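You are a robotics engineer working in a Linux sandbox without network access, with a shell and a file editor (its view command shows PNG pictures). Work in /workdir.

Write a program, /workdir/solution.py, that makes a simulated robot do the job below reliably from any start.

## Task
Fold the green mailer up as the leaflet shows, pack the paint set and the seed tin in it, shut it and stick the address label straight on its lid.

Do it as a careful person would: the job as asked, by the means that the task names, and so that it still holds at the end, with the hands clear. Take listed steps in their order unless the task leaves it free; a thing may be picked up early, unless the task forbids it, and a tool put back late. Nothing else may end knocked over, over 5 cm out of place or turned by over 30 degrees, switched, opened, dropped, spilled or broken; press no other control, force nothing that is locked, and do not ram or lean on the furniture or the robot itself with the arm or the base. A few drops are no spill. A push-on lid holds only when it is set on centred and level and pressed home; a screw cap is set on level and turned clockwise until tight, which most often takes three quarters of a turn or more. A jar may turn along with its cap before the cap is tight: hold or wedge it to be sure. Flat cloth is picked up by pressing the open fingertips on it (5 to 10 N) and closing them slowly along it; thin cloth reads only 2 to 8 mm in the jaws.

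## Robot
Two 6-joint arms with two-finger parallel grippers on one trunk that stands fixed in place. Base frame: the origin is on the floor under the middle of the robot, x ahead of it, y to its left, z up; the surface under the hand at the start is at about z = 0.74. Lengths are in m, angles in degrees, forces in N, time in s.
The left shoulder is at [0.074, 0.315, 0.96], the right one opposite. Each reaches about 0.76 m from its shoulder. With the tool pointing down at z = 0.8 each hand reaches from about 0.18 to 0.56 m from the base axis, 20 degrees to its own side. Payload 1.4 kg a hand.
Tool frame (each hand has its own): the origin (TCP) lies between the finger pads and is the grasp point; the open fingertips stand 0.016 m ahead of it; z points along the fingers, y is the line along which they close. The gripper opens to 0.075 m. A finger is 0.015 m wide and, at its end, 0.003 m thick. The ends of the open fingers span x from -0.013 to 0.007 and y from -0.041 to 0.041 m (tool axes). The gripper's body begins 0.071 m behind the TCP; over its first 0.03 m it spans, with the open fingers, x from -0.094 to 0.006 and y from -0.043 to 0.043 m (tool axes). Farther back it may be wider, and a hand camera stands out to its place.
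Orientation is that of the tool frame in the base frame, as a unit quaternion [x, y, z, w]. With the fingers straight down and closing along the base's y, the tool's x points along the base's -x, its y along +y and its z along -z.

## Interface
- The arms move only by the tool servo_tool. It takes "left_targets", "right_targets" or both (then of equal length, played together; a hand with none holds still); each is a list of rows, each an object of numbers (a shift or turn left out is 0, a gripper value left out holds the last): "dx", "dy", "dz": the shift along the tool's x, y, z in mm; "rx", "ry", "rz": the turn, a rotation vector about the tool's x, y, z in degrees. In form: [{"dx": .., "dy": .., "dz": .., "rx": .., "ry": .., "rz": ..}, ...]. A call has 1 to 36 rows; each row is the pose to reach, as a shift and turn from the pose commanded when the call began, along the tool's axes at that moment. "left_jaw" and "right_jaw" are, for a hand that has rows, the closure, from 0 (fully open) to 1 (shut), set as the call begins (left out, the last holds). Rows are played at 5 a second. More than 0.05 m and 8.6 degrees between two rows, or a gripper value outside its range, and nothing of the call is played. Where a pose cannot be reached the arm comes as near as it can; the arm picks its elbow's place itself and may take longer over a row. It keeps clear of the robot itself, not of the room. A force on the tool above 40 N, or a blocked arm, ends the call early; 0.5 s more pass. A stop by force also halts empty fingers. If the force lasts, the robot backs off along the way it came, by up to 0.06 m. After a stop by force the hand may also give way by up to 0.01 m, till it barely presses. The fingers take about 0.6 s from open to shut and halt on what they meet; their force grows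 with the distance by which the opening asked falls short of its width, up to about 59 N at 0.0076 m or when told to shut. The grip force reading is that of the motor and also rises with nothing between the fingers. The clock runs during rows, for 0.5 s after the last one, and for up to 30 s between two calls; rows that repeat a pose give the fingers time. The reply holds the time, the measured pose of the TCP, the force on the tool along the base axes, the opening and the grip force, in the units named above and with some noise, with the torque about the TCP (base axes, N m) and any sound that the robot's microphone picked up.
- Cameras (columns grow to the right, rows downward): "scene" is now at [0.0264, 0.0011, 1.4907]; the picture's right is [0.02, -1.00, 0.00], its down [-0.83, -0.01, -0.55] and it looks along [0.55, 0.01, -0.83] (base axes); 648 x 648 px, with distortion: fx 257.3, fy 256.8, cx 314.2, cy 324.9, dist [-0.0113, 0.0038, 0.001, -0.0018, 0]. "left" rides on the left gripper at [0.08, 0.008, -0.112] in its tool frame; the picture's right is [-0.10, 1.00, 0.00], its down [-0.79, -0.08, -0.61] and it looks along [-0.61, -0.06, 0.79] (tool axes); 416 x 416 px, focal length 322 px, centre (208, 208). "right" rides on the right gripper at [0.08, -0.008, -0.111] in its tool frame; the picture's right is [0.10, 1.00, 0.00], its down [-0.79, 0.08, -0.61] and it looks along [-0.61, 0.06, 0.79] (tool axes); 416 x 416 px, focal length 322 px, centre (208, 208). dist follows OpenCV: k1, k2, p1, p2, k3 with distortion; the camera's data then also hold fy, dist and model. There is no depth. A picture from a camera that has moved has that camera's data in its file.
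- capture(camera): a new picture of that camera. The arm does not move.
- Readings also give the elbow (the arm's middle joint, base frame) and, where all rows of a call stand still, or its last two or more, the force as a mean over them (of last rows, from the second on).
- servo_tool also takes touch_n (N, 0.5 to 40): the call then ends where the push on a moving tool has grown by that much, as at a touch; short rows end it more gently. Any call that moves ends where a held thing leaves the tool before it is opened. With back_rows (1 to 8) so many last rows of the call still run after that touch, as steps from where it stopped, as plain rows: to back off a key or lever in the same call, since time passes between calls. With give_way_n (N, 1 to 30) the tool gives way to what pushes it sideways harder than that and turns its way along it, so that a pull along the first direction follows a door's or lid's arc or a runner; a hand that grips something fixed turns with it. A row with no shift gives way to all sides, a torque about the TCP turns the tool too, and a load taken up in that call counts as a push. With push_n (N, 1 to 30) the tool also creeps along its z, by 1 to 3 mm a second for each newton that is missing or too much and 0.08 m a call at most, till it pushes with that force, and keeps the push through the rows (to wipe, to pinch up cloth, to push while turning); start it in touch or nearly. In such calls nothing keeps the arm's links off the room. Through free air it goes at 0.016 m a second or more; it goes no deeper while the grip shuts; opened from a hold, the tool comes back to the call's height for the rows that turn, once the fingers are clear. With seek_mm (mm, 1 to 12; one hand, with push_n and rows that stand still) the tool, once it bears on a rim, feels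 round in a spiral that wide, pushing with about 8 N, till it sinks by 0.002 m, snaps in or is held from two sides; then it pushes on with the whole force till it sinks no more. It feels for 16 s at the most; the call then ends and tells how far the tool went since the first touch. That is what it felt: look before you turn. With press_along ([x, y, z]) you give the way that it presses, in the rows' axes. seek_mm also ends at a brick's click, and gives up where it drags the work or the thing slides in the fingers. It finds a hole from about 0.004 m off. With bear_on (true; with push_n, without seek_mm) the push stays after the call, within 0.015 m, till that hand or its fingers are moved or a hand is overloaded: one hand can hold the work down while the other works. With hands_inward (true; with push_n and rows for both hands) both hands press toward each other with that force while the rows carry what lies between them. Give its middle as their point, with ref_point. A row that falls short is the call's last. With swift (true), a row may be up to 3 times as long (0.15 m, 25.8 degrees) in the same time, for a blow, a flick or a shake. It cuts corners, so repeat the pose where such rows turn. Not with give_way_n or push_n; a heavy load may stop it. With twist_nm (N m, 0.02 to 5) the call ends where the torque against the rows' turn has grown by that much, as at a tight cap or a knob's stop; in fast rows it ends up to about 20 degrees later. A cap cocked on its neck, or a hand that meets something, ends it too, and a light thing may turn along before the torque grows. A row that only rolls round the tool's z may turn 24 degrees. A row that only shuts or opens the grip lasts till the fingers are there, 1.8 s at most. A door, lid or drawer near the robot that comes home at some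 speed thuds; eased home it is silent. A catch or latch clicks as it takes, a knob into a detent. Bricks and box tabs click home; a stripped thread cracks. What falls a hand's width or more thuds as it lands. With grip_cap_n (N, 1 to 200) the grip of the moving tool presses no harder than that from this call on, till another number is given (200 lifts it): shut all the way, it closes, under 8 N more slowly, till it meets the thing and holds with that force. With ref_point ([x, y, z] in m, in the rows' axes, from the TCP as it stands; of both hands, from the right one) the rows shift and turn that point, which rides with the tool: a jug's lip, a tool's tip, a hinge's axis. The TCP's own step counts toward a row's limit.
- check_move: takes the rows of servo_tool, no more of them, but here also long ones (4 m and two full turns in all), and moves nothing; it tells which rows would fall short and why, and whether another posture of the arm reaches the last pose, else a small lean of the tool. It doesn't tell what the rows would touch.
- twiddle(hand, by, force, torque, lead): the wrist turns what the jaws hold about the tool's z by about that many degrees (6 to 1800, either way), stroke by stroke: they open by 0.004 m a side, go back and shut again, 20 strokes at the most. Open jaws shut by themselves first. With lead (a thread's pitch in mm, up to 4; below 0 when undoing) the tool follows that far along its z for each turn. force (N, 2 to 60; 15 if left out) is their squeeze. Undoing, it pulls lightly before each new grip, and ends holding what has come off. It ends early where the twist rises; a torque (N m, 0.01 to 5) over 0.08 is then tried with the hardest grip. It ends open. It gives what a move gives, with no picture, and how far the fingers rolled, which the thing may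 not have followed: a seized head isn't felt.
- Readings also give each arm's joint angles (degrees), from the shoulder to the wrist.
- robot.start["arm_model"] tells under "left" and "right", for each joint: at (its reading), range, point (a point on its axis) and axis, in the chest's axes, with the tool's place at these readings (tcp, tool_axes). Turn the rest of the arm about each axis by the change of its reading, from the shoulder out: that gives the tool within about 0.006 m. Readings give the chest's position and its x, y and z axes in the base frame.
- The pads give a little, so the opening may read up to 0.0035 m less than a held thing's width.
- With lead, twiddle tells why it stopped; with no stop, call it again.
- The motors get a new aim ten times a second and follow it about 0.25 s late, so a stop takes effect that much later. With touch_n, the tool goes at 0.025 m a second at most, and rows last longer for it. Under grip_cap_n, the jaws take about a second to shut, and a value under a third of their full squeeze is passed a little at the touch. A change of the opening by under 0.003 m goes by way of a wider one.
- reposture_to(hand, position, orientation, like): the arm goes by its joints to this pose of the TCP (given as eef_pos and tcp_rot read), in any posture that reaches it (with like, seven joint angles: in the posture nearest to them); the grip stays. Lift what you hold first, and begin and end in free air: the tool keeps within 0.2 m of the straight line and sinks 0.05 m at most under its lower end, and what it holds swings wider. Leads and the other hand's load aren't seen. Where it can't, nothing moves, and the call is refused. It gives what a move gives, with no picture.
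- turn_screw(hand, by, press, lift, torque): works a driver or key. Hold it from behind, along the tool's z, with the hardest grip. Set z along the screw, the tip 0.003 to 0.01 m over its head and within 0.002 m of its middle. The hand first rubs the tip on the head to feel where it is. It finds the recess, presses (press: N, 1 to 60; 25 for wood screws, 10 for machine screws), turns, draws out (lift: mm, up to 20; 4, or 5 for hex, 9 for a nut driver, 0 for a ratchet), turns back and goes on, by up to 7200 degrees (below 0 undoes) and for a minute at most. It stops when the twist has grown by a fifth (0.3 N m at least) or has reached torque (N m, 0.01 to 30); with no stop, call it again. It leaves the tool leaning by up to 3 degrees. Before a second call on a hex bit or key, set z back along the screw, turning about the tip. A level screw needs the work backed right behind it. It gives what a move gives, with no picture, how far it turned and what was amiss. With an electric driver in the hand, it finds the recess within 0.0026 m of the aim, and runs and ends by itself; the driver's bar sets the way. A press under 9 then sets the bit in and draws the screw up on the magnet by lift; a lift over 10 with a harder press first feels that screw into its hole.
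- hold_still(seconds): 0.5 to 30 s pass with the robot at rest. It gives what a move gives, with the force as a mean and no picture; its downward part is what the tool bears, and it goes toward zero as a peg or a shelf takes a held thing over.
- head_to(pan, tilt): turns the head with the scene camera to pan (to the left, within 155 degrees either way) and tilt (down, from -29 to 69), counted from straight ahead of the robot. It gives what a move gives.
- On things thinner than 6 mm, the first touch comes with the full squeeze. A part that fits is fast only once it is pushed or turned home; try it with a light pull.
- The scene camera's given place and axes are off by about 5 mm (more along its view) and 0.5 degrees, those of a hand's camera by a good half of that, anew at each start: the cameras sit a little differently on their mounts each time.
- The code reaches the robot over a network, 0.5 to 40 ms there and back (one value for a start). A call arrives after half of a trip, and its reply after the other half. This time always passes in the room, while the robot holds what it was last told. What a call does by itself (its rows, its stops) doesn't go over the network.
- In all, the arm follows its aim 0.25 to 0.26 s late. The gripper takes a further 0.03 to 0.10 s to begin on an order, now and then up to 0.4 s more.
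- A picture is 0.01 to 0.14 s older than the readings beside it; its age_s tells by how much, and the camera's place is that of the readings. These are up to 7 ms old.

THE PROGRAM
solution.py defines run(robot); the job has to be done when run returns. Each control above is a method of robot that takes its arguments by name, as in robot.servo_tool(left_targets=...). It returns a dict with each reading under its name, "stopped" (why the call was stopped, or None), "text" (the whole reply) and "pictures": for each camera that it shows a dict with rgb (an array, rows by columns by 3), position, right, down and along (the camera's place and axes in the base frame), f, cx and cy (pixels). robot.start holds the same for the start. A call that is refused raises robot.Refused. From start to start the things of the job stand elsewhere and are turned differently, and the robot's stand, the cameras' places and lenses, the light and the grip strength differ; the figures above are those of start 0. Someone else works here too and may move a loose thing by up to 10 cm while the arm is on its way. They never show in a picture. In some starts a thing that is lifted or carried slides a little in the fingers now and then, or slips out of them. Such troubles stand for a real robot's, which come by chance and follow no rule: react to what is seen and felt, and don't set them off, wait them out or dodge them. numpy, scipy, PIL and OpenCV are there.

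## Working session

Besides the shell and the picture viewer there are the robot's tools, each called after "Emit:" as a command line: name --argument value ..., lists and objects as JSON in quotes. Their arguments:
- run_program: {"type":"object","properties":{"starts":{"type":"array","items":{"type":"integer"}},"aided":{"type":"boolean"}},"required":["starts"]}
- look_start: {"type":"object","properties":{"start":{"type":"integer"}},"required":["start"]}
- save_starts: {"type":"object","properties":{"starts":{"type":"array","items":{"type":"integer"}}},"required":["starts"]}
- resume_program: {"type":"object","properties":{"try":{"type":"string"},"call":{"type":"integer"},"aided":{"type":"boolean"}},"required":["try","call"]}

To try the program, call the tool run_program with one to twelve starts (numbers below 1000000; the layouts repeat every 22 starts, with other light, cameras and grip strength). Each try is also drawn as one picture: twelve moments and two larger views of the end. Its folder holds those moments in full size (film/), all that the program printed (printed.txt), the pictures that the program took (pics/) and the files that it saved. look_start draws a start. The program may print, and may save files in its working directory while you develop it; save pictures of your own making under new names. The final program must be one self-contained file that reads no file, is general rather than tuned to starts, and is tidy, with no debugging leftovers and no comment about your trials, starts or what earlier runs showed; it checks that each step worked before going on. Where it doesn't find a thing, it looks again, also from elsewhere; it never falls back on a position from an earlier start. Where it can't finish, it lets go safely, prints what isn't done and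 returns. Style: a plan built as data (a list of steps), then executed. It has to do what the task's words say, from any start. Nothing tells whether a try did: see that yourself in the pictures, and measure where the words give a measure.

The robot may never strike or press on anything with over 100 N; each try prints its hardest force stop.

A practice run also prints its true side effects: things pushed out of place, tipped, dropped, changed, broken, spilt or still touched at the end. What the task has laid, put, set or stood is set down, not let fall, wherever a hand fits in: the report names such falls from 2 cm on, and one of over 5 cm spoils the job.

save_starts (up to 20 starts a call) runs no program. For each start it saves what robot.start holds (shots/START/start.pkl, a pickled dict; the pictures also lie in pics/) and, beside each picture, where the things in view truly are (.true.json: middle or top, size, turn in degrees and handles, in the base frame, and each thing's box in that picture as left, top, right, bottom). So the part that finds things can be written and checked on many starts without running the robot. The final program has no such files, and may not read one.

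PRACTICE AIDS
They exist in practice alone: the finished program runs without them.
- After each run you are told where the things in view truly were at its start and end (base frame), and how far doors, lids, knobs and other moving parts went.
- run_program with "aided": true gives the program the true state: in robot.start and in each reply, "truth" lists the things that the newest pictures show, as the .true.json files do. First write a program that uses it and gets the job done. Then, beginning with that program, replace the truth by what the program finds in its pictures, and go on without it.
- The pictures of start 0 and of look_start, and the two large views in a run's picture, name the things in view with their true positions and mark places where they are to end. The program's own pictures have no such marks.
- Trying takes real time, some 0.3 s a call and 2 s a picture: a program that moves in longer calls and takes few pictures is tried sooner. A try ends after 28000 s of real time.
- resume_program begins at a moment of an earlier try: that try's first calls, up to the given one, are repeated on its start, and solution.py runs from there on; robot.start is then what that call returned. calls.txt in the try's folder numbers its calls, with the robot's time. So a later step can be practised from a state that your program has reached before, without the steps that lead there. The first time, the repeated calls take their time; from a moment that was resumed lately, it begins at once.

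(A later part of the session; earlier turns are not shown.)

```bash
cd /workdir && cat src/a_base.py src/d_cell.py
```

```text
"""Folds the green mailer, packs the paint set and the seed tin, shuts the lid and labels it.

Lengths are in m and poses are 4 x 4 matrices in the base frame, unless a name or a comment says
otherwise. Places on the mailer are in mm: x to its right, y towards its lid, z up from the table.
"""
import re
from collections import Counter, namedtuple
from contextlib import suppress
from copy import copy
from functools import cached_property, partial

import cv2
import numpy as np
from scipy.ndimage import grey_erosion, map_coordinates, uniform_filter1d
from scipy.spatial.transform import Rotation

TABLE = 0.74
HANDS = ('left', 'right')
OTHER = {'left': 'right', 'right': 'left'}
SIDE = {'left': -1, 'right': 1}          # along the mailer's x
MM = 0.001
UP = np.array([0, 0, 1.0])
RANDOM = np.random.default_rng(0)


class Trouble(Exception):
    """A step did not go as planned."""


def perform(action):
    """An action is a generator: it plans and yields the plan's strain; only when resumed does it move."""
    for _ in action:
        pass


# ------------------------------------------------------------------------------------- geometry

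def unit(v):
    v = np.asarray(v, float)
    return v / np.maximum(np.linalg.norm(v, axis=-1, keepdims=True), 1e-12)


def cos_sin(degrees):
    return np.cos(np.radians(degrees)), np.sin(np.radians(degrees))


def wrap(degrees, period=360):
    return (degrees + period / 2) % period - period / 2


def shift(*xyz):
    xyz = np.asarray(xyz[0] if len(xyz) == 1 else xyz, float)
    pose = np.tile(np.eye(4), xyz.shape[:-1] + (1, 1))
    pose[..., :3, 3] = xyz
    return pose


def turn(axis, degrees):
    i, j = {'x': (1, 2), 'y': (2, 0), 'z': (0, 1)}[axis]
    c, s = cos_sin(degrees)
    pose = np.tile(np.eye(4), np.shape(c) + (1, 1))
    pose[..., i, i], pose[..., i, j], pose[..., j, i], pose[..., j, j] = c, -s, s, c
    return pose


def rigid(move, rotation_vector):
    pose = shift(move)
    pose[:3, :3] = cv2.Rodrigues(np.radians(np.asarray(rotation_vector, float)))[0]
    return pose


def rotation_vector(pose):
    return Rotation.from_matrix(pose[..., :3, :3]).as_rotvec(degrees=True)


def inverse(pose):
    return np.linalg.inv(pose)


def apply(pose, points):
    points = np.asarray(points, float)
    if points.ndim == 1:
        return pose[..., :3, :3] @ points + pose[..., :3, 3]
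    return points @ np.swapaxes(pose[..., :3, :3], -1, -2) + pose[..., None, :3, 3]


def between(a, b, share, pivot=(0, 0, 0)):
    """Poses on the way from a to b, with the pivot (given in their frame) on a straight line."""
    share = np.asarray(share, float)[:, None]
    poses = shift(apply(a, pivot) * (1 - share) + apply(b, pivot) * share)
    poses[:, :3, :3] = a[:3, :3] @ Rotation.from_rotvec(
        share * rotation_vector(inverse(a) @ b), degrees=True).as_matrix()
    return poses @ shift(-np.asarray(pivot, float))


def above(pose, millimetres):
    return shift(0, 0, millimetres * MM) @ pose


def yaw_of(pose):
    return np.degrees(np.arctan2(pose[1, 0], pose[0, 0]))


class Block(namedtuple('Block', 'pose size')):
    @property
    def top(self):
        return self.pose[:3, 3] + self.size[2] / 2 * UP

    def distance(self, points):
        beyond = np.abs(apply(inverse(self.pose), points)) - np.asarray(self.size) / 2
        return np.linalg.norm(np.maximum(beyond, 0), axis=-1) + np.minimum(beyond.max(-1), 0)


# ----------------------------------------------------------------------------------------- arms

class Arm:
    """Kinematics and shape of one arm. Joint angles are in degrees and alike for both arms.

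    `error` holds what the motors' readings miss: 6 joint offsets, the shift (mm) and tilt of the
    arm's foot, the shift (mm) and turn of the hand's camera, and 4 joints' sag per N m."""

    AXES = (2, 1, 1, 1, 0, 2)
    LOW = np.array([-140, -80, 22, -85, -85, -114])
    HIGH = np.array([140, 112, 170, 85, 85, 114])
    STIFFNESS = np.radians([80, 80, 80, 10, 10, 10])        # N m a degree, of the motors
    GIVE = np.array([0.15, 0.06, 0.07, 0.5, 0.6, 0.5])      # degrees an N m, beyond the motors
    FRICTION = np.array([0.13, 0.38, 0.22, 0.15, 0.12, 0.15])   # degrees by which a joint lags
    SPREAD = np.array([2.5] * 6 + [10, 10, 5, 0.7, 0.7] + [2.5] * 3 + [0.5] * 3 + [0.1, 0.1, 0.3, 0.3])
    # Balls (x, y, z, radius in mm, tool frame) that fill one shut finger and the gripper's body.
    FINGER = np.array([(0, 1.5, 12, 3), (-3, 2, 3, 5), (-8, 2.5, -9, 7), (-14, 4, -24, 10),
                       (-8, 6, -46, 8), (-30, 6, -42, 11), (-52, 6, -52, 10)])
    BODY = np.array([(x, y, -82, 14) for x in (-6, -82) for y in (-32, -11, 11, 32)] +
                    [(-44, -18, -85, 27), (-44, 18, -85, 27), (-44, 0, -125, 34), (15, 0, -121, 9),
                     (40, 0, -121, 9), (62, 0, -121, 10), (87, 0, -121, 23), (-44, 0, -170, 38),
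                     (-88, 0, -112, 20), (-78, 0, -60, 17)])

    def __init__(self, hand):
        self.foot = shift(0.06, -0.3 * SIDE[hand], 0.96)
        self.error = np.zeros(len(self.SPREAD))
        self.load = []                   # balls that fill what the hand carries

    def links(self, q):
        q = np.moveaxis(np.asarray(q, float), -1, 0)
        frames = [self.foot @ turn('z', q[0])]
        frames.append(frames[-1] @ shift(0.02, 0, 0) @ turn('y', q[1]))
        frames.append(frames[-1] @ shift(0, 0, 0.264) @ turn('y', q[2]))
        frames.append(frames[-1] @ shift(-0.06, 0, 0.245) @ turn('y', q[3]))
        frames.append(frames[-1] @ shift(0, 0, 0.074) @ turn('x', q[4]))
        frames.append(frames[-1] @ turn('z', q[5]))
        frames.append(frames[-1] @ shift(0.044, 0, 0.1663))
        return frames

    def read_pose(self, q):
        return self.links(q)[-1]

    def read_joints(self, pose):
        """Joint angles at which the motors read this pose; NaN where it is too far away."""
        wrist = apply(pose, (-0.044, 0, -0.1663)) - self.foot[:3, 3]
        swing = np.degrees(np.arctan2(wrist[..., 1], wrist[..., 0]))
        m = turn('z', -swing) @ pose
        pitch = np.arctan2(m[..., 0, 2], m[..., 2, 2]) % (2 * np.pi)
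        out = np.hypot(wrist[..., 0], wrist[..., 1]) - 0.02 - 0.074 * np.sin(pitch)
        up = wrist[..., 2] - 0.074 * np.cos(pitch)
        upper, fore = 0.264, np.hypot(0.06, 0.245)
        with np.errstate(invalid='ignore'):
            bend = np.arccos((out ** 2 + up ** 2 - upper ** 2 - fore ** 2) / (2 * upper * fore))
        shoulder = np.arctan2(out, up) - np.arctan2(fore * np.sin(bend), upper + fore * np.cos(bend))
        elbow = bend + np.arctan2(0.06, 0.245)
        rest = (shoulder, elbow, pitch - shoulder - elbow, -np.arcsin(np.clip(m[..., 1, 2], -1, 1)),
                np.arctan2(m[..., 1, 0], m[..., 1, 1]))
        return np.stack([swing] + [np.degrees(a) for a in rest], -1)

    @staticmethod
    def levers(frames, point):
        """Torque on each joint for a unit force at the point: (..., 6, 3)."""
        return np.stack([np.cross(f[..., :3, axis], point - f[..., :3, 3])
                         for f, axis in zip(frames, Arm.AXES)], -2)

    def joint_error(self, q, error):
        frames = self.links(q)
        weight = -self.levers(frames, apply(frames[5], (0, 0, 0.04)))[..., 2] * [0, 22, 18, 11, 9, 0]
        return error[:6] + weight * (self.GIVE + np.r_[0, error[17:21], 0])

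    def foot_error(self, error):
        return self.foot @ rigid(error[6:9] * MM, [*error[9:11], 0]) @ inverse(self.foot)

    def pose(self, q, error=None):
        """Where the tool truly is when the motors read q."""
        error = self.error if error is None else error
        return self.foot_error(error) @ self.read_pose(q + self.joint_error(q, error))

    def joints(self, pose):
        q = self.read_joints(inverse(self.foot_error(self.error)) @ pose)
        return q - self.joint_error(q, self.error)

    def slack(self, q):
        """Degrees to the nearest end of a joint's range."""
        return np.nan_to_num(np.minimum(q - self.LOW, self.HIGH - q).min(-1), nan=-90)

    def lead(self, q, force):
        """How far the command must lie beyond q for the fingertips to push with this force."""
        frames = self.links(q)
        torque = (self.levers(frames, apply(frames[-1], (0, 0, 0.012))) * np.asarray(force)[..., None, :]).sum(-1)
        return torque * (1 / self.STIFFNESS + self.GIVE)

    def push(self, q, command):
        """The force with which the fingertips push, from how far the joints trail their command."""
        frames = self.links(q)
        weight = 1 / np.array([0.4, 0.6, 0.6, 0.07, 0.07, 0.07])
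        levers = self.levers(frames, apply(frames[-1], (0, 0, 0.012)))
        return np.linalg.lstsq(levers * weight[:, None], (command - q) * self.STIFFNESS * weight, rcond=None)[0]

    def haste(self, q, step):
        """The force that the motors would read if their aim jumped by this step."""
        frames = self.links(q)
        axes = [frame[:3, axis] for frame, axis in zip(frames, self.AXES)]
        return np.linalg.norm(np.linalg.solve(np.c_[self.levers(frames, frames[-1][:3, 3]), axes],
                                              step * self.STIFFNESS)[:3])

    def balls(self, q, opening):
        """Centres and radii of balls that fill the arm: fingers in pairs from their tips, then the rest."""
        frames = self.links(q + self.joint_error(q, self.error))
        finger = self.FINGER + [0, opening / 2, 0, 0]
        hand = np.vstack([np.stack([finger, finger * [1, -1, 1, 1]], 1).reshape(-1, 4), self.BODY, *self.load]) * MM
        wrist = np.array([(-0.072, 0, 0.075, 0.042), (-0.05, 0, 0.03, 0.036), (0, 0, 0, 0.048)])
        fore = np.array([(-0.06, 0, z, 0.038) for z in (0.2, 0.15, 0.1, 0.05)] + [(0, 0, 0, 0.055)])
        parts = ((frames[6], hand), (frames[3], wrist), (frames[2], fore))
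        foot = self.foot_error(self.error)
        return (np.concatenate([apply(foot @ f, b[:, :3]) for f, b in parts], -2),
                np.concatenate([b[:, 3] for _, b in parts]))


# --------------------------------------------------------------------------------------- mailer

CARD = 2.8
FRONT, BACK, FLAP = 'front wall', 'back wall', 'tuck flap'
Panel = namedtuple('Panel', 'parent hinge outline sides')


def make_panels():
    """Each panel's parent, hinge frame (x along the crease, y into the panel) and flat outline."""
    def both(half):
        return half + [(-x, y) for x, y in half[::-1]]

    ear = [(90, 58.7), (137, 58.7), (142.2, 63), (142.2, 102.5), (118, 115.7), (90, 117.4)]
    wing = [(82, 122), (100, 127.5), (113, 136.7), (126, 151.5), (136, 169.5), (136, 204), (82, 223)]
    rows = [('base', None, 0, 0, 0, both([(93.1, -56.5), (93.1, 56.5)])),
            ('front wall', 'base', 0, -56.5, 180, both([(90, -119.5), (90, -56.5)])),
            ('back wall', 'base', 0, 56.5, 0, both([(90, 56.5), (90, 119.6)])),
            ('lid', 'back wall', 0, 119.6, 0, both([(82, 119.6), (82, 229)])),
            ('tuck flap', 'lid', 0, 229, 0, both([(77, 229), (77, 268), (71, 280), (59, 285.3)]))]
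    for side, s in SIDE.items():
        for name, parent, x, y, outline in (
                ('front ear', 'front wall', 90, -88, [(x, -y) for x, y in ear]),
                ('back ear', 'back wall', 90, 88, ear),
                ('outer wall', 'base', 93.1, 0, [(93.1, -57.7), (156.4, -57.7), (156.4, 57.7), (93.1, 57.7)]),
                ('wall top', side + ' outer wall', 156.4, 0, [(156.4, -53.4), (163, -53.3), (163, 53.3), (156.4, 53.4)]),
                ('inner wall', side + ' wall top', 163, 0, [(163, -53.3), (225.6, -51.3), (225.6, 51.3), (163, 53.3)]),
                ('lid wing', 'lid', 82, 187, wing)):
            rows.append((f'{side} {name}', parent, s * x, y, -90 * s, [(s * x, y) for x, y in outline]))
    panels = {}
    for name, parent, x, y, heading, outline in rows:
        hinge = shift(x * MM, y * MM, CARD / 2 * MM) @ turn('z', heading)
        corners = apply(inverse(hinge), np.c_[outline, np.full(len(outline), CARD / 2)] * MM)
        if cv2.contourArea(corners[:, :2].astype(np.float32), True) < 0:
            corners = corners[::-1]
        normals = np.cross(unit(np.roll(corners, -1, 0) - corners), (0, 0, 1))
        panels[name] = Panel(parent, hinge, corners, np.resize(np.c_[normals, (corners * normals).sum(1)], (8, 4)))
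    return panels


PANELS = make_panels()
STEP_TO = {name: inverse(PANELS[p.parent].hinge) @ p.hinge for name, p in PANELS.items() if p.parent}


class Mailer(dict):
    """The mailer's state: 'x', 'y' (mm, base frame), 'yaw', each crease's angle by its panel (an inner
    wall's counts from its outer wall), and 'rear', the angle by which its base stands up from the front crease."""

    def __missing__(self, key):
        return 0.0

    def changed(self, changes):
        return Mailer({**self, **changes})

    @property
    def pose(self):
        return shift(self['x'] * MM, self['y'] * MM, TABLE) @ turn('z', self['yaw'])

    def at(self, *xyz):
        """The mailer's frame, moved to a place given in mm."""
        return self.pose @ shift(np.array(xyz, float) * MM)

    def frames(self):
        """Each panel's frame: x along its crease, y towards its far edge, z out of its inner face."""
        pivot = PANELS['front wall'].hinge
        frames = {'base': self.pose @ pivot @ turn('x', -self['rear']) @ inverse(pivot) @ PANELS['base'].hinge}
        angles = [self[name] - self[PANELS[name].parent] * ('inner' in name) for name in STEP_TO]
        for (name, step), fold in zip(STEP_TO.items(), turn('x', angles)):
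            frames[name] = frames[PANELS[name].parent] @ step @ fold
        return frames

    def stack(self):
        return np.array(list(self.frames().values()))

    def distance(self, points, skip=()):
        nearest = np.full(points.shape[:-1], np.inf)
        for name, frame in self.frames().items():
            if name not in skip:
                local = apply(inverse(frame), points)
                nearest = np.minimum(nearest, np.hypot(np.maximum(outside(name, local), 0), local[..., 2]))
        return nearest - CARD / 2 * MM


def outside(name, local):
    """How far points, given in a panel's frame, lie beyond its outline."""
    sides = PANELS[name].sides
    return (local @ sides[:, :3].T - sides[:, 3]).max(-1)


# --------------------------------------------------------------------------------------- motion

DOWN = turn('y', 180)                    # fingers down, hand camera towards the robot
PARK = {hand: np.array([-56 * SIDE[hand], 9, 91, 78, 0, -16 * SIDE[hand]], float) for hand in HANDS}
STAND = Block(shift(0, 0, 0.796), (0.325, 1.0, 0.2))
MAST = Block(shift(-0.02, 0, 1.2), (0.16, 0.14, 0.8))
HEAD = np.array([0.03, 0, 1.49])
OPEN = 75                                # mm
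TIP = np.array([0, 0, 0.014])
JOINT_STEP = np.array([5, 5, 5, 6.5, 6.5, 7.5])      # degrees a row, in free air
NO_FORCE = np.zeros(3)
Way = namedtuple('Way', 'pose force opening', defaults=[NO_FORCE, 0])


class Cell:
    """The robot, with what is known about its arms and the things on the table."""

    def __init__(self, robot):
        self.robot, self.reply = robot, robot.start
        self.arms = {hand: Arm(hand) for hand in HANDS}
        self.mounts = {hand: inverse(self.read_pose(hand)) @ given_pose(robot.start['pictures'][hand])
                       for hand in HANDS}
        self.opening = {hand: robot.start[hand + '_grip_width'] / MM for hand in HANDS}
        self.command, self.aim, self.force, self.lag = {}, {}, {}, {}
        self.scene_error = np.eye(4)
        self.blocks = {'stand': STAND, 'mast': MAST}
        self.mailer, self.table_edge = Mailer(), None
        self.clicks = 0
        self.locked = set()              # creases that are held and mostly hidden
        self.unsure = set()              # hands whose last command is not known exactly
        self.taken_from = {}             # where a hand took what it carries
        self.last_seen = {}              # where a carried thing was when it left the hand
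        self.found = set()               # things seen from near by and not touched since
        self.packed = {}                 # things seen in the box, in the mailer's frame
        self.forget_commands(HANDS)

    def read_pose(self, hand):
        pose = shift(self.reply[hand + '_eef_pos'])
        pose[:3, :3] = Rotation.from_quat(self.reply[hand + '_tcp_rot']).as_matrix()
        return pose

    def joints(self, hand):
        return self.arms[hand].read_joints(self.read_pose(hand))

    def pose(self, hand):
        return self.arms[hand].pose(self.joints(hand))

    def aimed(self, hand):
        return self.arms[hand].pose(self.aim[hand])

    def push(self, hand):
        arm = self.arms[hand]
        return arm.push(self.joints(hand), arm.read_joints(self.command[hand]) - self.lag[hand] * arm.FRICTION)

    def grip(self, hand):
        return self.reply[hand + '_grip_width'] / MM

    def idle(self, hand):
        return hand not in self.taken_from and self.room(hand, self.aim[hand], 0, self.mailer) > 0.022

    def forget_commands(self, hands):
        for hand in hands:
            self.command[hand], self.aim[hand] = self.read_pose(hand), self.joints(hand)
            self.force[hand], self.lag[hand] = NO_FORCE, np.zeros(6)
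            self.unsure.add(hand)

    def restate_command(self, hand):
        """Rows count from the last command, which a stop leaves uncertain; this gives it anew."""
        pose = self.command[hand]
        with suppress(self.robot.Refused):
            self.reply = self.robot.reposture_to(hand=hand, position=pose[:3, 3].tolist(),
                                                 orientation=Rotation.from_matrix(pose[:3, :3]).as_quat().tolist(),
                                                 like=list(map(float, self.reply[hand + '_joint angles'])))
            self.unsure.discard(hand)

    def wait(self, seconds):
        self.reply = self.robot.hold_still(seconds=seconds)
        self.clicks += 'click' in self.reply['text']

    def look(self, camera):
        picture = self.robot.capture(camera=camera)['pictures'][camera]
        joints = {hand: self.joints(hand) for hand in HANDS}
        if camera in HANDS:
            joints[camera] = self.arms[camera].read_joints(given_pose(picture) @ inverse(self.mounts[camera]))
            pose = self.eye(camera, joints[camera], self.arms[camera].error)
        else:
            pose = given_pose(picture) @ self.scene_error
        view = View(picture, pose, [self.arms[hand].balls(joints[hand], self.grip(hand)) for hand in HANDS])
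        view.joints = joints.get(camera)
        return view

    def eye(self, hand, q, error):
        return self.arms[hand].pose(q, error) @ self.mounts[hand] @ rigid(error[11:14] * MM, error[14:17])

    def room(self, hand, q, opening, mailer, touching=False, skip=()):
        """The arm's least distance from the table, the things on it and the mailer. With `touching`
        the ends of the fingers may be at the table and the mailer."""
        centres, radii = self.arms[hand].balls(np.nan_to_num(q), opening)
        gaps = np.minimum(centres[..., 2] - TABLE, mailer.distance(centres, skip))
        for block in self.packed.values():
            gaps = np.minimum(gaps, block.distance(apply(inverse(mailer.pose), centres)))
        if touching:
            gaps[..., :8] += np.repeat([0.1, 0.016, 0.011, 0.005], 2)
        for name, block in self.blocks.items():
            if name not in skip:
                gaps = np.minimum(gaps, block.distance(centres))
        return (gaps - radii).min(-1)

    def apart(self, q, opening=None):
        (a, a_radii), (b, b_radii) = [self.arms[hand].balls(q[hand], (opening or self.opening)[hand]) for hand in HANDS]
        squares = (a * a).sum(-1)[..., None] + (b * b).sum(-1)[..., None, :] - 2 * a @ np.swapaxes(b, -1, -2)
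        return (np.sqrt(np.abs(squares)) - a_radii[:, None] - b_radii).min((-1, -2))

    def commands(self, tracks, slowness):
        """Rows that the servo takes, as (number in the tracks, {hand: (pose, lag)})."""
        rows, last = [], {hand: (self.command[hand], self.lag[hand]) for hand in tracks}
        led = {hand: self.aim[hand] + self.arms[hand].lead(self.aim[hand], self.force[hand]) for hand in tracks}
        for number, together in enumerate(zip(*tracks.values())):
            count, now = 0, {}
            for hand, (q, force) in zip(tracks, together):
                arm = self.arms[hand]
                step = q + arm.lead(q, force) - led[hand]
                led[hand], lag = led[hand] + step, np.clip(last[hand][1] + step / 0.15, -1, 1)
                if arm.slack(led[hand]) < -2:
                    raise Trouble(f'the {hand} hand cannot reach')
                now[hand] = arm.read_pose(led[hand] + lag * arm.FRICTION), lag
                change = inverse(last[hand][0]) @ now[hand][0]
                count = max(count, np.linalg.norm(change[:3, 3]) / 0.048,
                            np.linalg.norm(rotation_vector(change)) / 8.2, arm.haste(q, step) / 50)
            for share in np.linspace(0, 1, (int(count) + 1) * slowness + 1)[1:]:
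                rows.append((number, {hand: (between(last[hand][0], pose, [share])[0], lag)
                                      for hand, (pose, lag) in now.items()}))
            last = now
        return rows

    def play(self, tracks, jaws=None, slowness=1, **options):
        """Plays, for each hand given, a track of (joint angles, force); `jaws` are openings in mm.
        After a jolt that stops the robot and then is gone, the rest is played more slowly."""
        rows = self.commands(tracks, slowness)
        still = {hand: [(self.aim[hand], self.force[hand])] for hand in HANDS if hand not in tracks}
        closures = {hand + '_jaw': float(np.clip(1 - opening / OPEN, 0, 1)) for hand, opening in (jaws or {}).items()}
        while rows:
            steps = {hand: inverse(self.command[hand]) @ [row[hand][0] for _, row in rows[:36]] for hand in tracks}
            count = min(np.cumprod(np.linalg.norm(rotation_vector(s), axis=1) < 120).sum() for s in steps.values())
            targets = {hand + '_targets': [dict(zip(('dx', 'dy', 'dz', 'rx', 'ry', 'rz'), map(float, row)))
                                           for row in np.c_[s[:, :3, 3] / MM, rotation_vector(s)][:count]]
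                       for hand, s in steps.items()}
            verdict = self.robot.check_move(**targets)['text']
            if 'fall short' in verdict:
                raise Trouble(verdict)
            self.reply = self.robot.servo_tool(**targets, **closures, **options)
            self.opening.update(jaws or {})
            self.clicks += 'click' in self.reply['text']
            stopped = self.reply['stopped']
            if stopped:
                self.forget_commands(HANDS)
                jolt = re.search(r'row (\d+) \((\w+) hand\): the (force|held thing)', stopped)
                if not jolt or slowness > 2 or np.linalg.norm(self.reply[jolt[2] + '_force']) > 25:
                    raise Trouble(stopped)
                if jolt[3] == 'held thing' and self.arms[jolt[2]].load:
                    raise Trouble(stopped)
                first = rows[np.clip(int(jolt[1]) - 2, 0, count - 1)][0]
                self.play(still, slowness=3)
                return self.play({hand: track[first:] for hand, track in tracks.items()}, jaws, slowness + 1, **options)
            if 'out of reach' in self.reply['text']:
                self.forget_commands(tracks)
                raise Trouble('a move fell short')
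            for hand, (pose, lag) in rows[count - 1][1].items():
                self.command[hand], self.lag[hand] = pose, lag
                self.aim[hand], self.force[hand] = tracks[hand][rows[count - 1][0]]
            rows = rows[count:]

    def move(self, ways, speed=0.05, jaws=None, **options):
        """Moves the fingertips of the hands given in straight lines through equally many ways."""
        tracks = {hand: [] for hand in ways}
        last = [Way(self.aimed(hand), self.force[hand]) for hand in ways]
        for together in zip(*ways.values()):
            together = [way if isinstance(way, Way) else Way(way) for way in together]
            count = 1 + int(max(max(np.linalg.norm(apply(b.pose, TIP) - apply(a.pose, TIP)) / (0.2 * speed),
                                    np.linalg.norm(rotation_vector(inverse(a.pose) @ b.pose)) / 5,
                                    np.linalg.norm(b.force - a.force) / 2) for a, b in zip(last, together)))
            share = np.arange(1, count + 1) / count
            for hand, a, b in zip(ways, last, together):
                tracks[hand] += zip(self.arms[hand].joints(between(a.pose, b.pose, share, TIP)),
                                    a.force + np.outer(share, b.force - a.force))
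            last = together
        self.play(tracks, jaws, **options)

    def follow(self, hand, ways, most, **options):
        """Goes through the ways, each time with the push (at most so many newtons) that the last one took.
        Ends early where it takes much more; gives the number of ways gone."""
        extra = 0
        for gone, way in enumerate(ways, 1):
            planned, along = np.linalg.norm(way.force), unit(way.force)
            self.move({hand: [Way(way.pose, along * np.clip(planned + extra, 0, most))]}, jaws={hand: way.opening}, **options)
            extra = self.push(hand) @ along - planned
            if np.linalg.norm(self.push(hand)) > most + 6:
                break
        return gone

    def set_jaws(self, hand, opening, rows=3, **options):
        self.play({hand: [(self.aim[hand], self.force[hand])] * rows}, {hand: opening}, **options)

    def release(self, hand, opening):
        self.set_jaws(hand, opening)
        self.arms[hand].load = []
        del self.taken_from[hand]

    def travel(self, hand, pose, opening=None):
        """Takes the hand through free air to the pose, round whatever is in the way."""
        arm, start = self.arms[hand], self.aim[hand]
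        opening = self.opening[hand] if opening is None else opening
        widest = {**self.opening, hand: max(opening, self.opening[hand])}
        goal = arm.joints(pose)
        if arm.slack(goal) < -2:
            raise Trouble(f'the {hand} hand cannot reach')
        if self.idle(OTHER[hand]) and self.apart({**self.aim, hand: goal}, widest) < 0.04:
            self.park(OTHER[hand])

        def room(q):
            return np.minimum(self.room(hand, q, widest[hand], self.mailer), self.apart({**self.aim, hand: q}, widest))

        def line(stops, step):
            return np.vstack([np.linspace(a, b, 2 + int(np.abs(b - a).max() / step))[1:] for a, b in zip(stops, stops[1:])])

        def shortfall(stops):
            q = np.vstack([start, line(stops, 1.5)])
            gaps, tips = room(q), apply(arm.read_pose(q), TIP)
            wanted = np.minimum.reduce([np.full(len(q), 0.025)] + [
                gaps[end] - 0.003 + 0.2 * np.linalg.norm(tips - tips[end], axis=1) for end in (0, -1)])
            return (wanted - gaps).max()

        random = np.random.default_rng(0)
        ends = (self.aimed(hand), pose)
        routes = [[start, goal]]
        for size in np.linspace(0.03, 0.25, 300):
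            vias = [arm.joints(shift(size * (random.normal(0, 0.4, 3) + (0, 0, 0.7))) @ end
                               @ shift(0, 0, -size * random.random())) for end in ends]
            if random.random() < 0.3:
                vias.insert(1, PARK[hand] / 2 + (start + goal) / 4 + random.normal(0, 15, 6))
            routes.append([start] + [via for via in vias if arm.slack(via) > 0 and random.random() < 0.8] + [goal])
        routes.sort(key=lambda stops: len(line(stops, 1.5)))
        best = (np.inf, None)
        for stops in routes:
            best = min(best, (shortfall(stops), stops), key=lambda pair: pair[0])
            if best[0] <= 0:
                break
        if best[0] > 0.012:
            raise Trouble(f'the {hand} hand has no free way')
        path = np.vstack([start, line(best[1], 1)])
        rows = np.cumsum([0] + [max(np.abs(step / JOINT_STEP).max(), arm.haste(q, step) / 45)
                                for q, step in zip(path, np.diff(path, axis=0))])
        when = np.r_[0.4, np.arange(1.2, rows[-1], 1), rows[-1], rows[-1]]
        self.play({hand: [(q, NO_FORCE) for q in np.transpose([np.interp(when, rows, q) for q in path.T])]},
                  {hand: opening})
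        if hand in self.unsure and room(goal) > 0.015:
            self.restate_command(hand)

    def park(self, *hands):
        for hand in sorted(hands or HANDS, key=lambda hand: -self.aimed(hand)[2, 3]):
            if np.abs(self.aim[hand] - PARK[hand]).max() > 5:
                self.travel(hand, self.arms[hand].pose(PARK[hand]))
```

```bash
cd /workdir && cat src/f_touch.py src/g_fold.py
```

```text
# ----------------------------------------------------------------------------- planning of touches

def make_attitudes():
    """Orientations of the tool, from fingers straight down to nearly level."""
    rows = [(heading, lean, roll - heading) for lean in range(0, 90, 10)
            for heading in np.linspace(0, 360, max(1, 4 * round(8 * cos_sin(lean)[1])), endpoint=False)
            for roll in range(0, 360, 15)]
    heading, lean, roll = np.array(rows).T
    return turn('z', heading) @ turn('y', lean) @ turn('z', roll) @ DOWN


def make_hull():
    """Points along the edges of the shut fingers, from TIP."""
    z = np.arange(16, -42, -2)
    back, front, thick = (np.interp(-z, (-16, 0, 22, 48), sizes)
                          for sizes in ((-6, -19, -42, -88), (5, 5.5, 6, 6), (2.4, 4.8, 12, 24)))
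    return np.vstack([np.c_[x, side * thick, z] for x in (back, front) for side in (1, -1)]) * MM - TIP


ATTITUDES, HULL = make_attitudes(), make_hull()

# The fingertips at a spot (x, y of the flat mailer, gap) behind a panel's outer face, pushing with
# so many newtons; without a panel, at a place (x, y, z) in the mailer's frame. With `wedge`, a
# direction (x, y) in that frame, the tips must lead the fingers along it to get under an edge. With
# `point`, a direction (x, y, z), the fingers should point that way.
Touch = namedtuple('Touch', 'mailer panel spot push wedge point', defaults=[0, None, None])


def reach_for(touch, attitudes):
    """The tool's poses for a touch, its force, and how awkwardly the fingers meet the card."""
    hull = apply(attitudes, HULL)
    if touch.panel:
        frame = touch.mailer.frames()[touch.panel]
        spot = apply(inverse(PANELS[touch.panel].hinge), np.array([*touch.spot[:2], CARD / 2]) * MM)
        local = hull @ frame[:3, :3] + spot
        depth = (local[..., 2] - 3 * np.maximum(outside(touch.panel, local), 0)).max(-1).clip(0)
        tips = apply(frame, spot) - np.outer(depth + (CARD / 2 + touch.spot[2]) * MM, frame[:3, 2])
        sunk = (TABLE - tips[:, 2] - hull[..., 2].min(-1)).clip(0)
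        tips[:, 2] += sunk
        force, awkward = frame[:3, 2] * touch.push, (depth / 0.03) ** 2 + (sunk / 0.02) ** 2
    else:
        tips = touch.mailer.at(*touch.spot)[:3, 3] - np.outer(hull[..., 2].min(-1), (0, 0, 1))
        force, awkward = np.array([0, 0, -touch.push]), np.zeros(len(attitudes))
    if touch.wedge:
        ahead = np.where(hull[..., 2] > 18 * MM, hull @ (touch.mailer.pose[:3, :2] @ touch.wedge), -1).max(-1)
        awkward += lack(-ahead, 7 * MM, 18 * MM)
    if touch.point:
        awkward += 8 * (1 - attitudes[:, :3, 2] @ touch.mailer.pose[:3, :3] @ unit(touch.point))
    return shift(tips) @ attitudes @ shift(-TIP), force, awkward


def lack(value, least, plenty):
    return np.maximum((plenty - value) / (plenty - least), 0) ** 2


def strain(cell, hand, poses, force, mailers, other_ways=(), opening=0, skip=()):
    """How ill each pose suits the arm: 0 with reach and room to spare, about 1 at the limit."""
    arm, other = cell.arms[hand], cell.arms[OTHER[hand]]
    q = arm.joints(poses)
    costs = lack(arm.slack(q), 2, 20)
    live = np.flatnonzero(costs < 1.3)
    q = q[live]
    led = q + arm.lead(q, force)
    command = arm.read_pose(led)
    sag = np.linalg.norm((command - arm.read_pose(q))[:, :3, 3], axis=1)
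    cost = np.maximum(costs[live], lack(arm.slack(led), 1, 10)) + lack(sag, 0.11, 0.03)
    cost += lack(STAND.distance(apply(command, (0.087, 0, -0.121))), 0.026, 0.033)
    cost += np.max([lack(cell.room(hand, q, opening, mailer, True, skip), 0.003, 0.018) for mailer in mailers], 0)
    near = np.full(len(q), np.inf)
    for way in other_ways:
        there, jaws = other.joints(way.pose), {hand: opening, OTHER[hand]: way.opening}
        near = np.minimum.reduce([near, cell.apart({hand: q, OTHER[hand]: there}, jaws),
                                  cell.apart({hand: led, OTHER[hand]: there + other.lead(there, way.force)}, jaws)])
    costs[:] = 99
    costs[live] = cost + lack(near, 0.01, 0.05)
    return costs


def plan_stroke(cell, hand, touches, other_ways=()):
    """Ways through the touches on which the hand has most room and turns least, and the worst strain."""
    attitudes = turn('z', touches[0].mailer['yaw']) @ ATTITUDES
    flat = attitudes[:, :3, :3].reshape(-1, 9).astype(np.float32)
    stages, total, last = [], None, None
    for touch in touches:
        poses, force, awkward = reach_for(touch, attitudes)
        costs = strain(cell, hand, poses, force, [touch.mailer], other_ways) + awkward
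        kept, came_from = np.argsort(costs)[:700], None
        if stages:
            sums = total + 0.7 * (3 - flat[kept] @ flat[last].T)
            came_from, total = sums.argmin(1), sums.min(1) + costs[kept]
        else:
            total = costs[kept]
        stages.append((poses[kept], force, costs[kept], came_from))
        last = kept
    ways, worst, choice = [], 0, total.argmin()
    for poses, force, costs, came_from in stages[::-1]:
        ways.insert(0, Way(poses[choice], force))
        worst = max(worst, costs[choice])
        choice = None if came_from is None else came_from[choice]
    return ways, worst


def plan_hold(cell, hand, spots, force, mailers, other_ways=(), away_from=None):
    """The best way to press the mailer down at one of the spots, and its strain."""
    attitudes = turn('z', cell.mailer['yaw']) @ ATTITUDES[ATTITUDES[:, 2, 2] < -0.6]
    poses = np.vstack([reach_for(Touch(cell.mailer, None, (*spot, CARD)[:3]), attitudes)[0] for spot in spots])
    costs = strain(cell, hand, poses, force, mailers, other_ways)
    crowding = 0
    if away_from is not None:
        bodies = apply(poses, Arm.BODY[:, :3] * MM)[:, :, None, :2]
        crowding = lack(np.linalg.norm(bodies - away_from[:, :2], axis=-1).min((1, 2)), 0, 0.15)
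    best = (costs + crowding).argmin()
    return Way(poses[best], force), costs[best]


def arc(start, changes, panel, spot, push=0, to_spot=None, step=12):
    """Touches that follow the mailer from a state to that with the changes."""
    count = max(2, int(max(abs(value - start[key]) for key, value in changes.items()) / step) + 2)
    spots = np.linspace(spot, spot if to_spot is None else to_spot, count)
    return [Touch(start.changed({key: start[key] + share * (value - start[key]) for key, value in changes.items()}),
                  panel, spot, newtons)
            for share, spot, newtons in zip(np.linspace(0, 1, count), spots, np.linspace(*np.resize(push, 2), count))]


def plan_pair(cell, hand, touches, spots, held=slice(None)):
    """A stroke of the hand and a hold of the other one that keep clear of each other, and their strain."""
    mailers, force = [touch.mailer for touch in touches[held]], np.array([0, 0, -14])
    tips = np.array([reach_for(touch, DOWN[None])[0][0, :3, 3] for touch in touches])
    hold, _ = plan_hold(cell, OTHER[hand], spots[:1], force, mailers, away_from=tips)
    ways, worst = plan_stroke(cell, hand, touches, [hold])
    hold, cost = plan_hold(cell, OTHER[hand], spots, force, mailers, ways[::2] + ways[-1:])
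    return ways, hold, max(worst, cost)


def plan_prise(cell, hand, panel, edge, spots):
    """A function that gives the ways on which a finger's pad bears on a flat panel's cut edge, the
    other hand's hold against that, and the worst strain."""
    along, radius, _ = apply(inverse(PANELS[panel].hinge), np.array([*edge, 0]) * MM)
    hinge = cell.mailer.pose @ PANELS[panel].hinge @ shift(along, 0, -CARD / 2 * MM)
    hold_force = hinge[:3, :3] @ (0, 4.5, -17)
    hold, _ = plan_hold(cell, OTHER[hand], spots[:1], hold_force, [cell.mailer],
                        away_from=apply(hinge, [(0, 0, 0), (0, radius, 0)]))

    def way(side, tilt, angle, push=0, lift=0, beyond=0, height=0):
        attitude = turn('x', -8) @ turn('z', 90 - 90 * side) @ DOWN @ turn('y', -tilt)
        point = apply(turn('x', angle), (0, radius + beyond * MM, height * MM))
        return Way(hinge @ shift(point) @ attitude @ shift(-5 * MM, -side * 21 * MM, -16 * MM),
                   (hinge @ turn('x', angle))[:3, :3] @ (0, -push, lift), 42)

    def samples(grip):
        return [way(*grip, 0, 0, -3, 12), way(*grip, 0, 10, -3), way(*grip, 25, 10, 2), way(*grip, 55, 4, 2)]

    worst, grip = min((max(strain(cell, hand, w.pose[None], w.force, [cell.mailer], [hold], w.opening)[0]
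                           for w in samples((side, tilt))) + ((tilt - 10) / 60) ** 2, (side, tilt))
                      for side in (1, -1) for tilt in range(0, 41, 5))
    hold, cost = plan_hold(cell, OTHER[hand], spots, hold_force, [cell.mailer], samples(grip))
    return partial(way, *grip), hold, max(worst, cost)


def plan_look(cell, hand, target, distance, heading, elevation=45):
    """A pose from which the hand's camera sees the target past the fingers, from about the
    direction given, and which leaves the scene camera's sight of it free."""
    arm, cameras = cell.arms[hand], ATTITUDES @ cell.mounts[hand]
    sight = cameras[:, :3, :3] @ unit((0, -0.28, 1))
    poses = shift(target - distance * sight - cameras[:, :3, 3]) @ ATTITUDES
    wanted = -apply(turn('z', heading) @ turn('y', -elevation), (1, 0, 0))
    other = Way(cell.aimed(OTHER[hand]), opening=OPEN)
    costs = strain(cell, hand, poses, NO_FORCE, [cell.mailer], [other], OPEN) + 4 * (1 - sight @ wanted)
    best = np.argsort(costs)[:150]
    centres, radii = arm.balls(arm.joints(poses[best]), OPEN)
    ray = unit(HEAD - target)
    aside = (np.linalg.norm(np.cross(centres - target, ray), axis=-1) - radii).min(-1)
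    return poses[best[np.nanargmin(costs[best] + lack(aside, 0.05, 0.17))]]


def watch(cell):
    """Pictures of the mailer from the head and from both sides."""
    target = cell.mailer.at(0, 20, 40)[:3, 3]
    for hand in sorted(HANDS, key=lambda hand: -cell.aimed(hand)[2, 3]):
        with suppress(Trouble):
            cell.travel(hand, plan_look(cell, hand, target, 0.42, -SIDE[hand] * 110))
    return [cell.look(camera) for camera in ('scene', *HANDS)]


def observe(cell, views=None, hidden=()):
    """Brings the mailer's state up to date."""
    creases = [name for name in STEP_TO if 'top' not in name and name not in cell.locked and name not in hidden]
    cell.mailer = fit_mailer(views or watch(cell), cell.mailer, creases)


def best_ways(cell, hand, options, mailers, other_ways=(), skip=()):
    """Of several lists of ways (the preferred ones first), that with the least strain, and that strain."""
    costs = np.max([strain(cell, hand, np.array([way.pose for way in ways]), ways[0].force, [mailer], other_ways,
                           ways[0].opening, skip) for ways, mailer in zip(zip(*options), mailers)], 0)
    best = (costs + np.linspace(0, 0.3, len(options))).argmin()
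    return options[best], costs[best]


def plan_ridge(cell, hand, mailers, other_ways=()):
    """The best way to press on top of the hand's side of the box with the backs of the fingers."""
    s, level = SIDE[hand], -apply(ATTITUDES, unit((-1, 0, 1)))[:, 2]
    across, _, rise = apply(ATTITUDES, unit((-1, 0, -1))).T
    options = [[Way(cell.mailer.at(s * 87, 0, 67) @ ATTITUDES[i] @ shift(19 * MM, 0, 0), np.array([0, 0, -12]))] * len(mailers)
               for i in np.argsort(-level - s * across) if level[i] > 0.82 and s * across[i] > 0.6 and rise[i] > 0.12]
    ways, cost = best_ways(cell, hand, options, mailers, other_ways, side_panels(hand))
    return ways[0], cost


# -------------------------------------------------------------------------------------- folding

def press(cell, hand, way):
    """Sets the shut fingertips down on the card and leans on them."""
    cell.travel(hand, above(way.pose, 20), 0)
    cell.move({hand: [Way(way.pose), Way(way.pose, way.force * (0, 0, 1))]}, speed=0.035)


def unpress(cell, hand, height=25):
    cell.move({hand: [cell.aimed(hand), above(cell.aimed(hand), height)]})


def stroke(cell, hand, inward, outward, spots, most=4, dwell=0, held=slice(None)):
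    """One hand goes through the touches while the other holds the mailer down at one of the spots.
    The crease is given `dwell` seconds to set."""
    ways, hold, worst = plan_pair(cell, hand, inward + outward, spots, held=held)
    inward, outward = ways[:len(inward)], ways[len(inward):]
    yield worst
    press(cell, OTHER[hand], hold)
    cell.travel(hand, inward[0].pose, 0)
    gone = cell.follow(hand, inward[1:], most)
    if dwell:
        cell.wait(dwell)
    cell.move({hand: outward if gone > len(inward) - 3 else [Way(way.pose) for way in inward[gone - 1::-1]]}, speed=0.08)
    unpress(cell, OTHER[hand])


def prise(cell, hand, panel, edge, spots, passes):
    """Creases a flat panel by the friction of a fingertip on its cut edge, in passes of (push, angle).
    Once the edge stands a little off the table, the pad gets a better hold and needs less push."""
    way, hold, worst = plan_prise(cell, hand, panel, edge, spots)
    inward = unit(way(0, 1).force)
    yield worst
    press(cell, OTHER[hand], hold)
    cell.travel(hand, way(0, 0, 0, 14, 15).pose, way(0).opening)
    for push, goal in passes:
        cell.move({hand: [way(0, 0, 0, 14, 5), way(0, 0, -3, 14), way(0, 1.5, -3)]}, speed=0.025)
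        cell.move({hand: [way(0, 8, -3), way(0, push, -1)], OTHER[hand]: [hold] * 2})
        too_low = (cell.pose(hand)[2, 3] - way(0).pose[2, 3]) / MM
        too_near = 3.5 * (cell.push(hand) @ inward - push)
        cell.move({hand: [way(angle, push, min(angle / 12, 1.8), too_near, 1 + too_low) for angle in np.linspace(0, goal, 7)[1:]]})
        cell.wait(2)
        cell.move({hand: [Way(cell.pose(hand)), way(goal - 15, 0, 0, 18, 10), way(goal / 3, 0, 0, 18)],
                   OTHER[hand]: [Way(hold.pose, hold.force * (0, 0, 1))] * 3})
    unpress(cell, OTHER[hand])


def prise_wing(cell, hand):
    s = SIDE[hand]
    yield from prise(cell, hand, hand + ' lid wing', (s * 136, 187), [(-s * 50, 187), (-s * 20, 187)], [(11, 32), (5, 50)])


def under_wing(mailer, hand):
    """Touches that bring the fingertips under the lid's raised wing."""
    s = SIDE[hand]
    return [Touch(mailer, None, (s * 155, 187, 15)), Touch(mailer, None, (s * 150, 187, 4)),
            Touch(mailer.changed({hand + ' lid wing': 50}), None, (s * 100, 187, 3), wedge=(-s, 0))]


def crease_front(cell, hand):
    """Rears the mailer up from its front wall, which then stands high enough for a finger."""
    s, spot = SIDE[hand], (SIDE[hand] * 58, 187, 0)
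    entry = under_wing(cell.mailer, hand)
    up = arc(entry[-1].mailer.changed({'rear': 6, FRONT: 6, BACK: 4, 'lid': 2}),
             {'rear': 72, FRONT: 72, BACK: 8, 'lid': 4}, 'lid', spot, 1)
    ease = arc(up[-1].mailer, {'rear': 38, FRONT: 38, BACK: 0, 'lid': 0}, 'lid', spot)[1:]
    down = arc(ease[-1].mailer, {'rear': 8}, 'lid', spot)[1:] + [Touch(entry[-1].mailer, None, (s * 160, 187, 10))]
    ways, hold, worst = plan_pair(cell, hand, entry + up + ease + down, [(0, -73), (s * 25, -73)], held=slice(-len(down)))
    yield worst
    press(cell, OTHER[hand], hold)
    cell.travel(hand, ways[0].pose, 0)
    cell.move({hand: ways[1:-len(down)]}, speed=0.07)
    unpress(cell, OTHER[hand], 60)
    cell.move({hand: ways[-len(down):]})


def raise_back(cell, hand):
    s, spot = SIDE[hand], (SIDE[hand] * 58, 187, 0)
    entry = under_wing(cell.mailer, hand)
    up = arc(entry[-1].mailer.changed({BACK: 12, 'lid': 5}), {BACK: 100, 'lid': 7}, 'lid', spot, (1.7, 1.2))
    ease = arc(up[-1].mailer, {BACK: 42, 'lid': 0}, 'lid', spot, (1, 0), (s * 58, 187, 12))
    yield from stroke(cell, hand, entry + up, ease + [Touch(ease[-1].mailer, 'lid', (s * 150, 187, 12))],
                      [(-s * 40, -10), (-s * 20, -10), (-s * 40, -25), (-s * 20, -25)])


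def stand_front(cell, hand):
    x, mailer = SIDE[hand] * 15, cell.mailer
    up = arc(mailer, {FRONT: 146}, FRONT, (x, -110, 0), (1, 3), (x, -108, 0))
    ease = arc(up[-2].mailer, {FRONT: 80}, FRONT, (x, -108, 0), (2, 0), (x, -110, 10))
    yield from stroke(cell, hand, [Touch(mailer, FRONT, (x, -122, 10))] + up, ease, [(-x, 22), (-2 * x, 22)], 8, 30)


def stand_back(cell, hand):
    s, mailer, spot = SIDE[hand], cell.mailer, (SIDE[hand] * 45, 170, 0)
    entry = [Touch(mailer, 'lid', (s * x, 170, 14)) for x in (150, 45)]
    up = arc(mailer, {BACK: 137, 'lid': 10}, 'lid', spot, (0.3, 1.5)) + [Touch(mailer.changed({BACK: 142, 'lid': 16}), 'lid', spot, 2)]
    ease = arc(up[-2].mailer, {BACK: 78, 'lid': 2}, 'lid', spot, (1, 0), (s * 45, 170, 12))
    yield from stroke(cell, hand, entry + up, ease + [Touch(ease[-1].mailer, 'lid', (s * 150, 170, 12))],
                      [(-s * 140, 0), (-s * 125, -10), (-s * 175, 0)], dwell=30)


def fold_ear(cell, hand, wall):
    s, mailer, ear = SIDE[hand], cell.mailer, f"{hand} {wall.split()[0]} ear"
    x, y = s * 132, 72 * (1 if wall == BACK else -1)
    fold = arc(mailer, {ear: 146, wall: 86}, ear, (x, y, 0), 1.1, step=20)
    ease = arc(fold[-1].mailer, {ear: 75}, ear, (x, y, 0), 0, (x, y, 10))
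    yield from stroke(cell, hand, [Touch(mailer, ear, (s * 150, y * 1.1, 12)), Touch(mailer, ear, (x, y, 10))] + fold, ease,
                      [(-s * 30, 0), (-s * 45, 0), (-s * 30, -y / 4)], 2.5, 15)


def side_panels(hand):
    return [f'{hand} {name}' for name in ('outer wall', 'wall top', 'inner wall', 'front ear', 'back ear')]


def prise_side(cell, hand):
    s = SIDE[hand]
    yield from prise(cell, hand, hand + ' wall top', (s * 225.6, 0), [(-s * 40, 0), (-s * 20, 0)], [(11, 38), (5, 50)])


def plan_drawing(cell, hand, square, other_ways):
    """The ways on which a finger on each of this side's ears draws the front and back walls upright."""
    s, mailer, ears = SIDE[hand], cell.mailer, (hand + ' front ear', hand + ' back ear')

    def way(state, lean, push):
        frames = state.frames()
        a, b = [apply(frames[ear] @ inverse(PANELS[ear].hinge), np.array([s * 128, y, CARD / 2]) * MM)
                for ear, y in zip(ears, (-110, 110))]
        return Way(shift((a + b) / 2) @ turn('z', mailer['yaw'] + 90 - 90 * s) @ turn('y', lean) @ DOWN @ shift(13 * MM, 0, -7 * MM),
                   np.array([0, 0, -push]), np.linalg.norm(a - b) / MM - 4)

    options = [[way(mailer, lean, 1.5), way(square, lean, 7)] for lean in (40, 35, 45, 30, 25, 20)]
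    return best_ways(cell, hand, options, [mailer, square], other_ways, ears)


def plan_rolling(cell, hand):
    """The ways on which the outer fingertip holds the side against the ears while the inner one
    rolls the inner wall down; the mailer's last state; the strain."""
    s, mailer, names = SIDE[hand], cell.mailer, side_panels(hand)[:3]
    outer, *rest = np.clip([mailer[name] for name in names], (48, 0, 0), (75, 50, 115))
    # the three creases; the outer fingertip's height on the wall, its gap and the opening (mm);
    # the outward lean; the inward and downward push
    stages = [((outer, *rest), 48, 45, 45, 48, 0, 0), ((77, *rest), 48, 6, 45, 48, 1.8, 0),
              ((91, 45, 72), 48, 0, 40, 44, 3.2, 1.5), ((91, 65, 104), 47, 0, 33, 32, 2.4, 4),
              ((91, 80, 122), 46, 0, 28, 22, 2, 4.5), ((90, 93, 140), 45, 0, 23, 13, 2, 4),
              ((90, 98, 155), 43, 0, 19, 6, 2, 3), ((90, 98, 158), 34, 0, 23, 2, 1.5, 2),
              ((90, 98, 158), 24, 0, 28, -1, 1, 1.5)]
    states = [mailer.changed({FRONT: 90, BACK: 90, **dict(zip(names, row[0]))}) for row in stages]

    def way(wall, tilt, height, gap, opening, lean, inward, down):
        tip = shift(apply(wall, (0, height * MM, -CARD / 2 * MM))) @ turn('z', mailer['yaw']) @ shift(s * gap * MM, 0, 0)
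        return Way(tip @ turn('y', s * lean) @ shift(-s * opening / 2 * MM, 0, 0) @ turn('z', 90) @ DOWN
                   @ turn('y', -tilt) @ shift(0, 0, -16 * MM), wall[:3, 2] * inward - UP * down, opening)

    options = [[way(state.frames()[names[0]], tilt, *row[1:]) for state, row in zip(states, stages)] for tilt in range(25, 51, 5)]
    return *best_ways(cell, hand, options, states, skip=side_panels(hand)), states[-1]


def roll_side(cell, hand):
    """While the far side is still loose, the other hand draws the front and back walls upright.
    The squeeze is eased before the fingers open, so that the tabs settle on their slots."""
    s, other = SIDE[hand], OTHER[hand]
    ways, worst, square = plan_rolling(cell, hand)
    loose = cell.mailer[other + ' inner wall'] < 150
    if loose:
        (spread, drawn), cost = plan_drawing(cell, other, square, ways[-3:])
        yield max(worst, cost)
        cell.travel(other, above(spread.pose, 15), spread.opening)
        cell.move({other: [spread, Way(spread.pose, drawn.force * 0.8)]}, speed=0.025)
    else:
        hold, cost = plan_hold(cell, other, [(-s * 50, 0), (-s * 35, 0)], -10 * UP, [square], ways[-3:])
        yield max(worst, cost)
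        press(cell, other, hold)
    cell.clicks = 0
    cell.travel(hand, ways[0].pose, ways[0].opening)
    for way, draw, dwell in zip(ways[1:], (0, 4, 16, 0, 0, 0, 0, 0), (0, 0, 0, 0, 0, 25, 0, 0)):
        cell.move({hand: [way]}, jaws={hand: way.opening}, grip_cap_n=20)
        if loose and draw:
            cell.move({other: [drawn] * 3}, jaws={other: drawn.opening - draw}, grip_cap_n=8)
        if dwell:
            cell.wait(dwell)
    squeezing = shift(cell.mailer.pose[:3, 0] * s * 9 * MM) @ cell.pose(hand)
    cell.move({hand: [squeezing] * 6}, jaws={hand: 0}, grip_cap_n=60)
    cell.set_jaws(hand, 0, 5, grip_cap_n=3)
    cell.move({hand: [Way(above(squeezing, -6), -7 * UP)] * 4})
    cell.move({hand: [cell.pose(hand)]})
    cell.set_jaws(hand, 30, grip_cap_n=60)
    unpress(cell, hand, 70)
    unpress(cell, other)


def raise_side(cell, hand):
    """Stands the side up against the ears. The fingers then wipe over it, starting so near the crease
    on top of the outer wall that this one breaks before the next one gives."""
    s, mailer = SIDE[hand], cell.mailer
    names = outer, top, inner = side_panels(hand)[:3]
    lifted = mailer.changed({top: 4, inner: max(mailer[inner], 28)})
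    entry = [Touch(mailer, None, (s * 243, 0, 20)), Touch(mailer, None, (s * 237, 0, 4)),
             Touch(lifted.changed({outer: 4}), None, (s * 210, 0, 5), wedge=(-s, 0))]
    up = arc(lifted.changed({outer: 14}), {outer: 88}, inner, (s * 192, 0, 0), 1.5, (s * 171, 0, 0), 20)
    over = [Touch(mailer.changed(dict(zip(names, angles))), inner, (s * x, 0, 0), push)
            for *angles, x, push in ((93, 9, 40, 174, 4), (95, 16, 54, 177, 6), (96, 30, 72, 181, 6), (96, 48, 90, 185, 4))]
    ease = arc(over[-1].mailer, {outer: 50, top: 32, inner: 55}, inner, over[-1].spot, 0, (s * 178, 0, 18), 20)
    yield from stroke(cell, hand, entry + up + over, ease, [(-s * 30, 0), (-s * 10, 0)], 8, 8)


def seat_side(cell, hand):
    """Presses on top of the folded side till its tabs click into their slots."""
    way, worst = plan_ridge(cell, hand, [cell.mailer])
    yield worst
    press(cell, hand, way)
    cell.wait(3)
    unpress(cell, hand)
    if cell.clicks:
        cell.locked.update(side_panels(hand))
        cell.mailer.update(zip(side_panels(hand), (90, 90, 180, 90, 90)))
```

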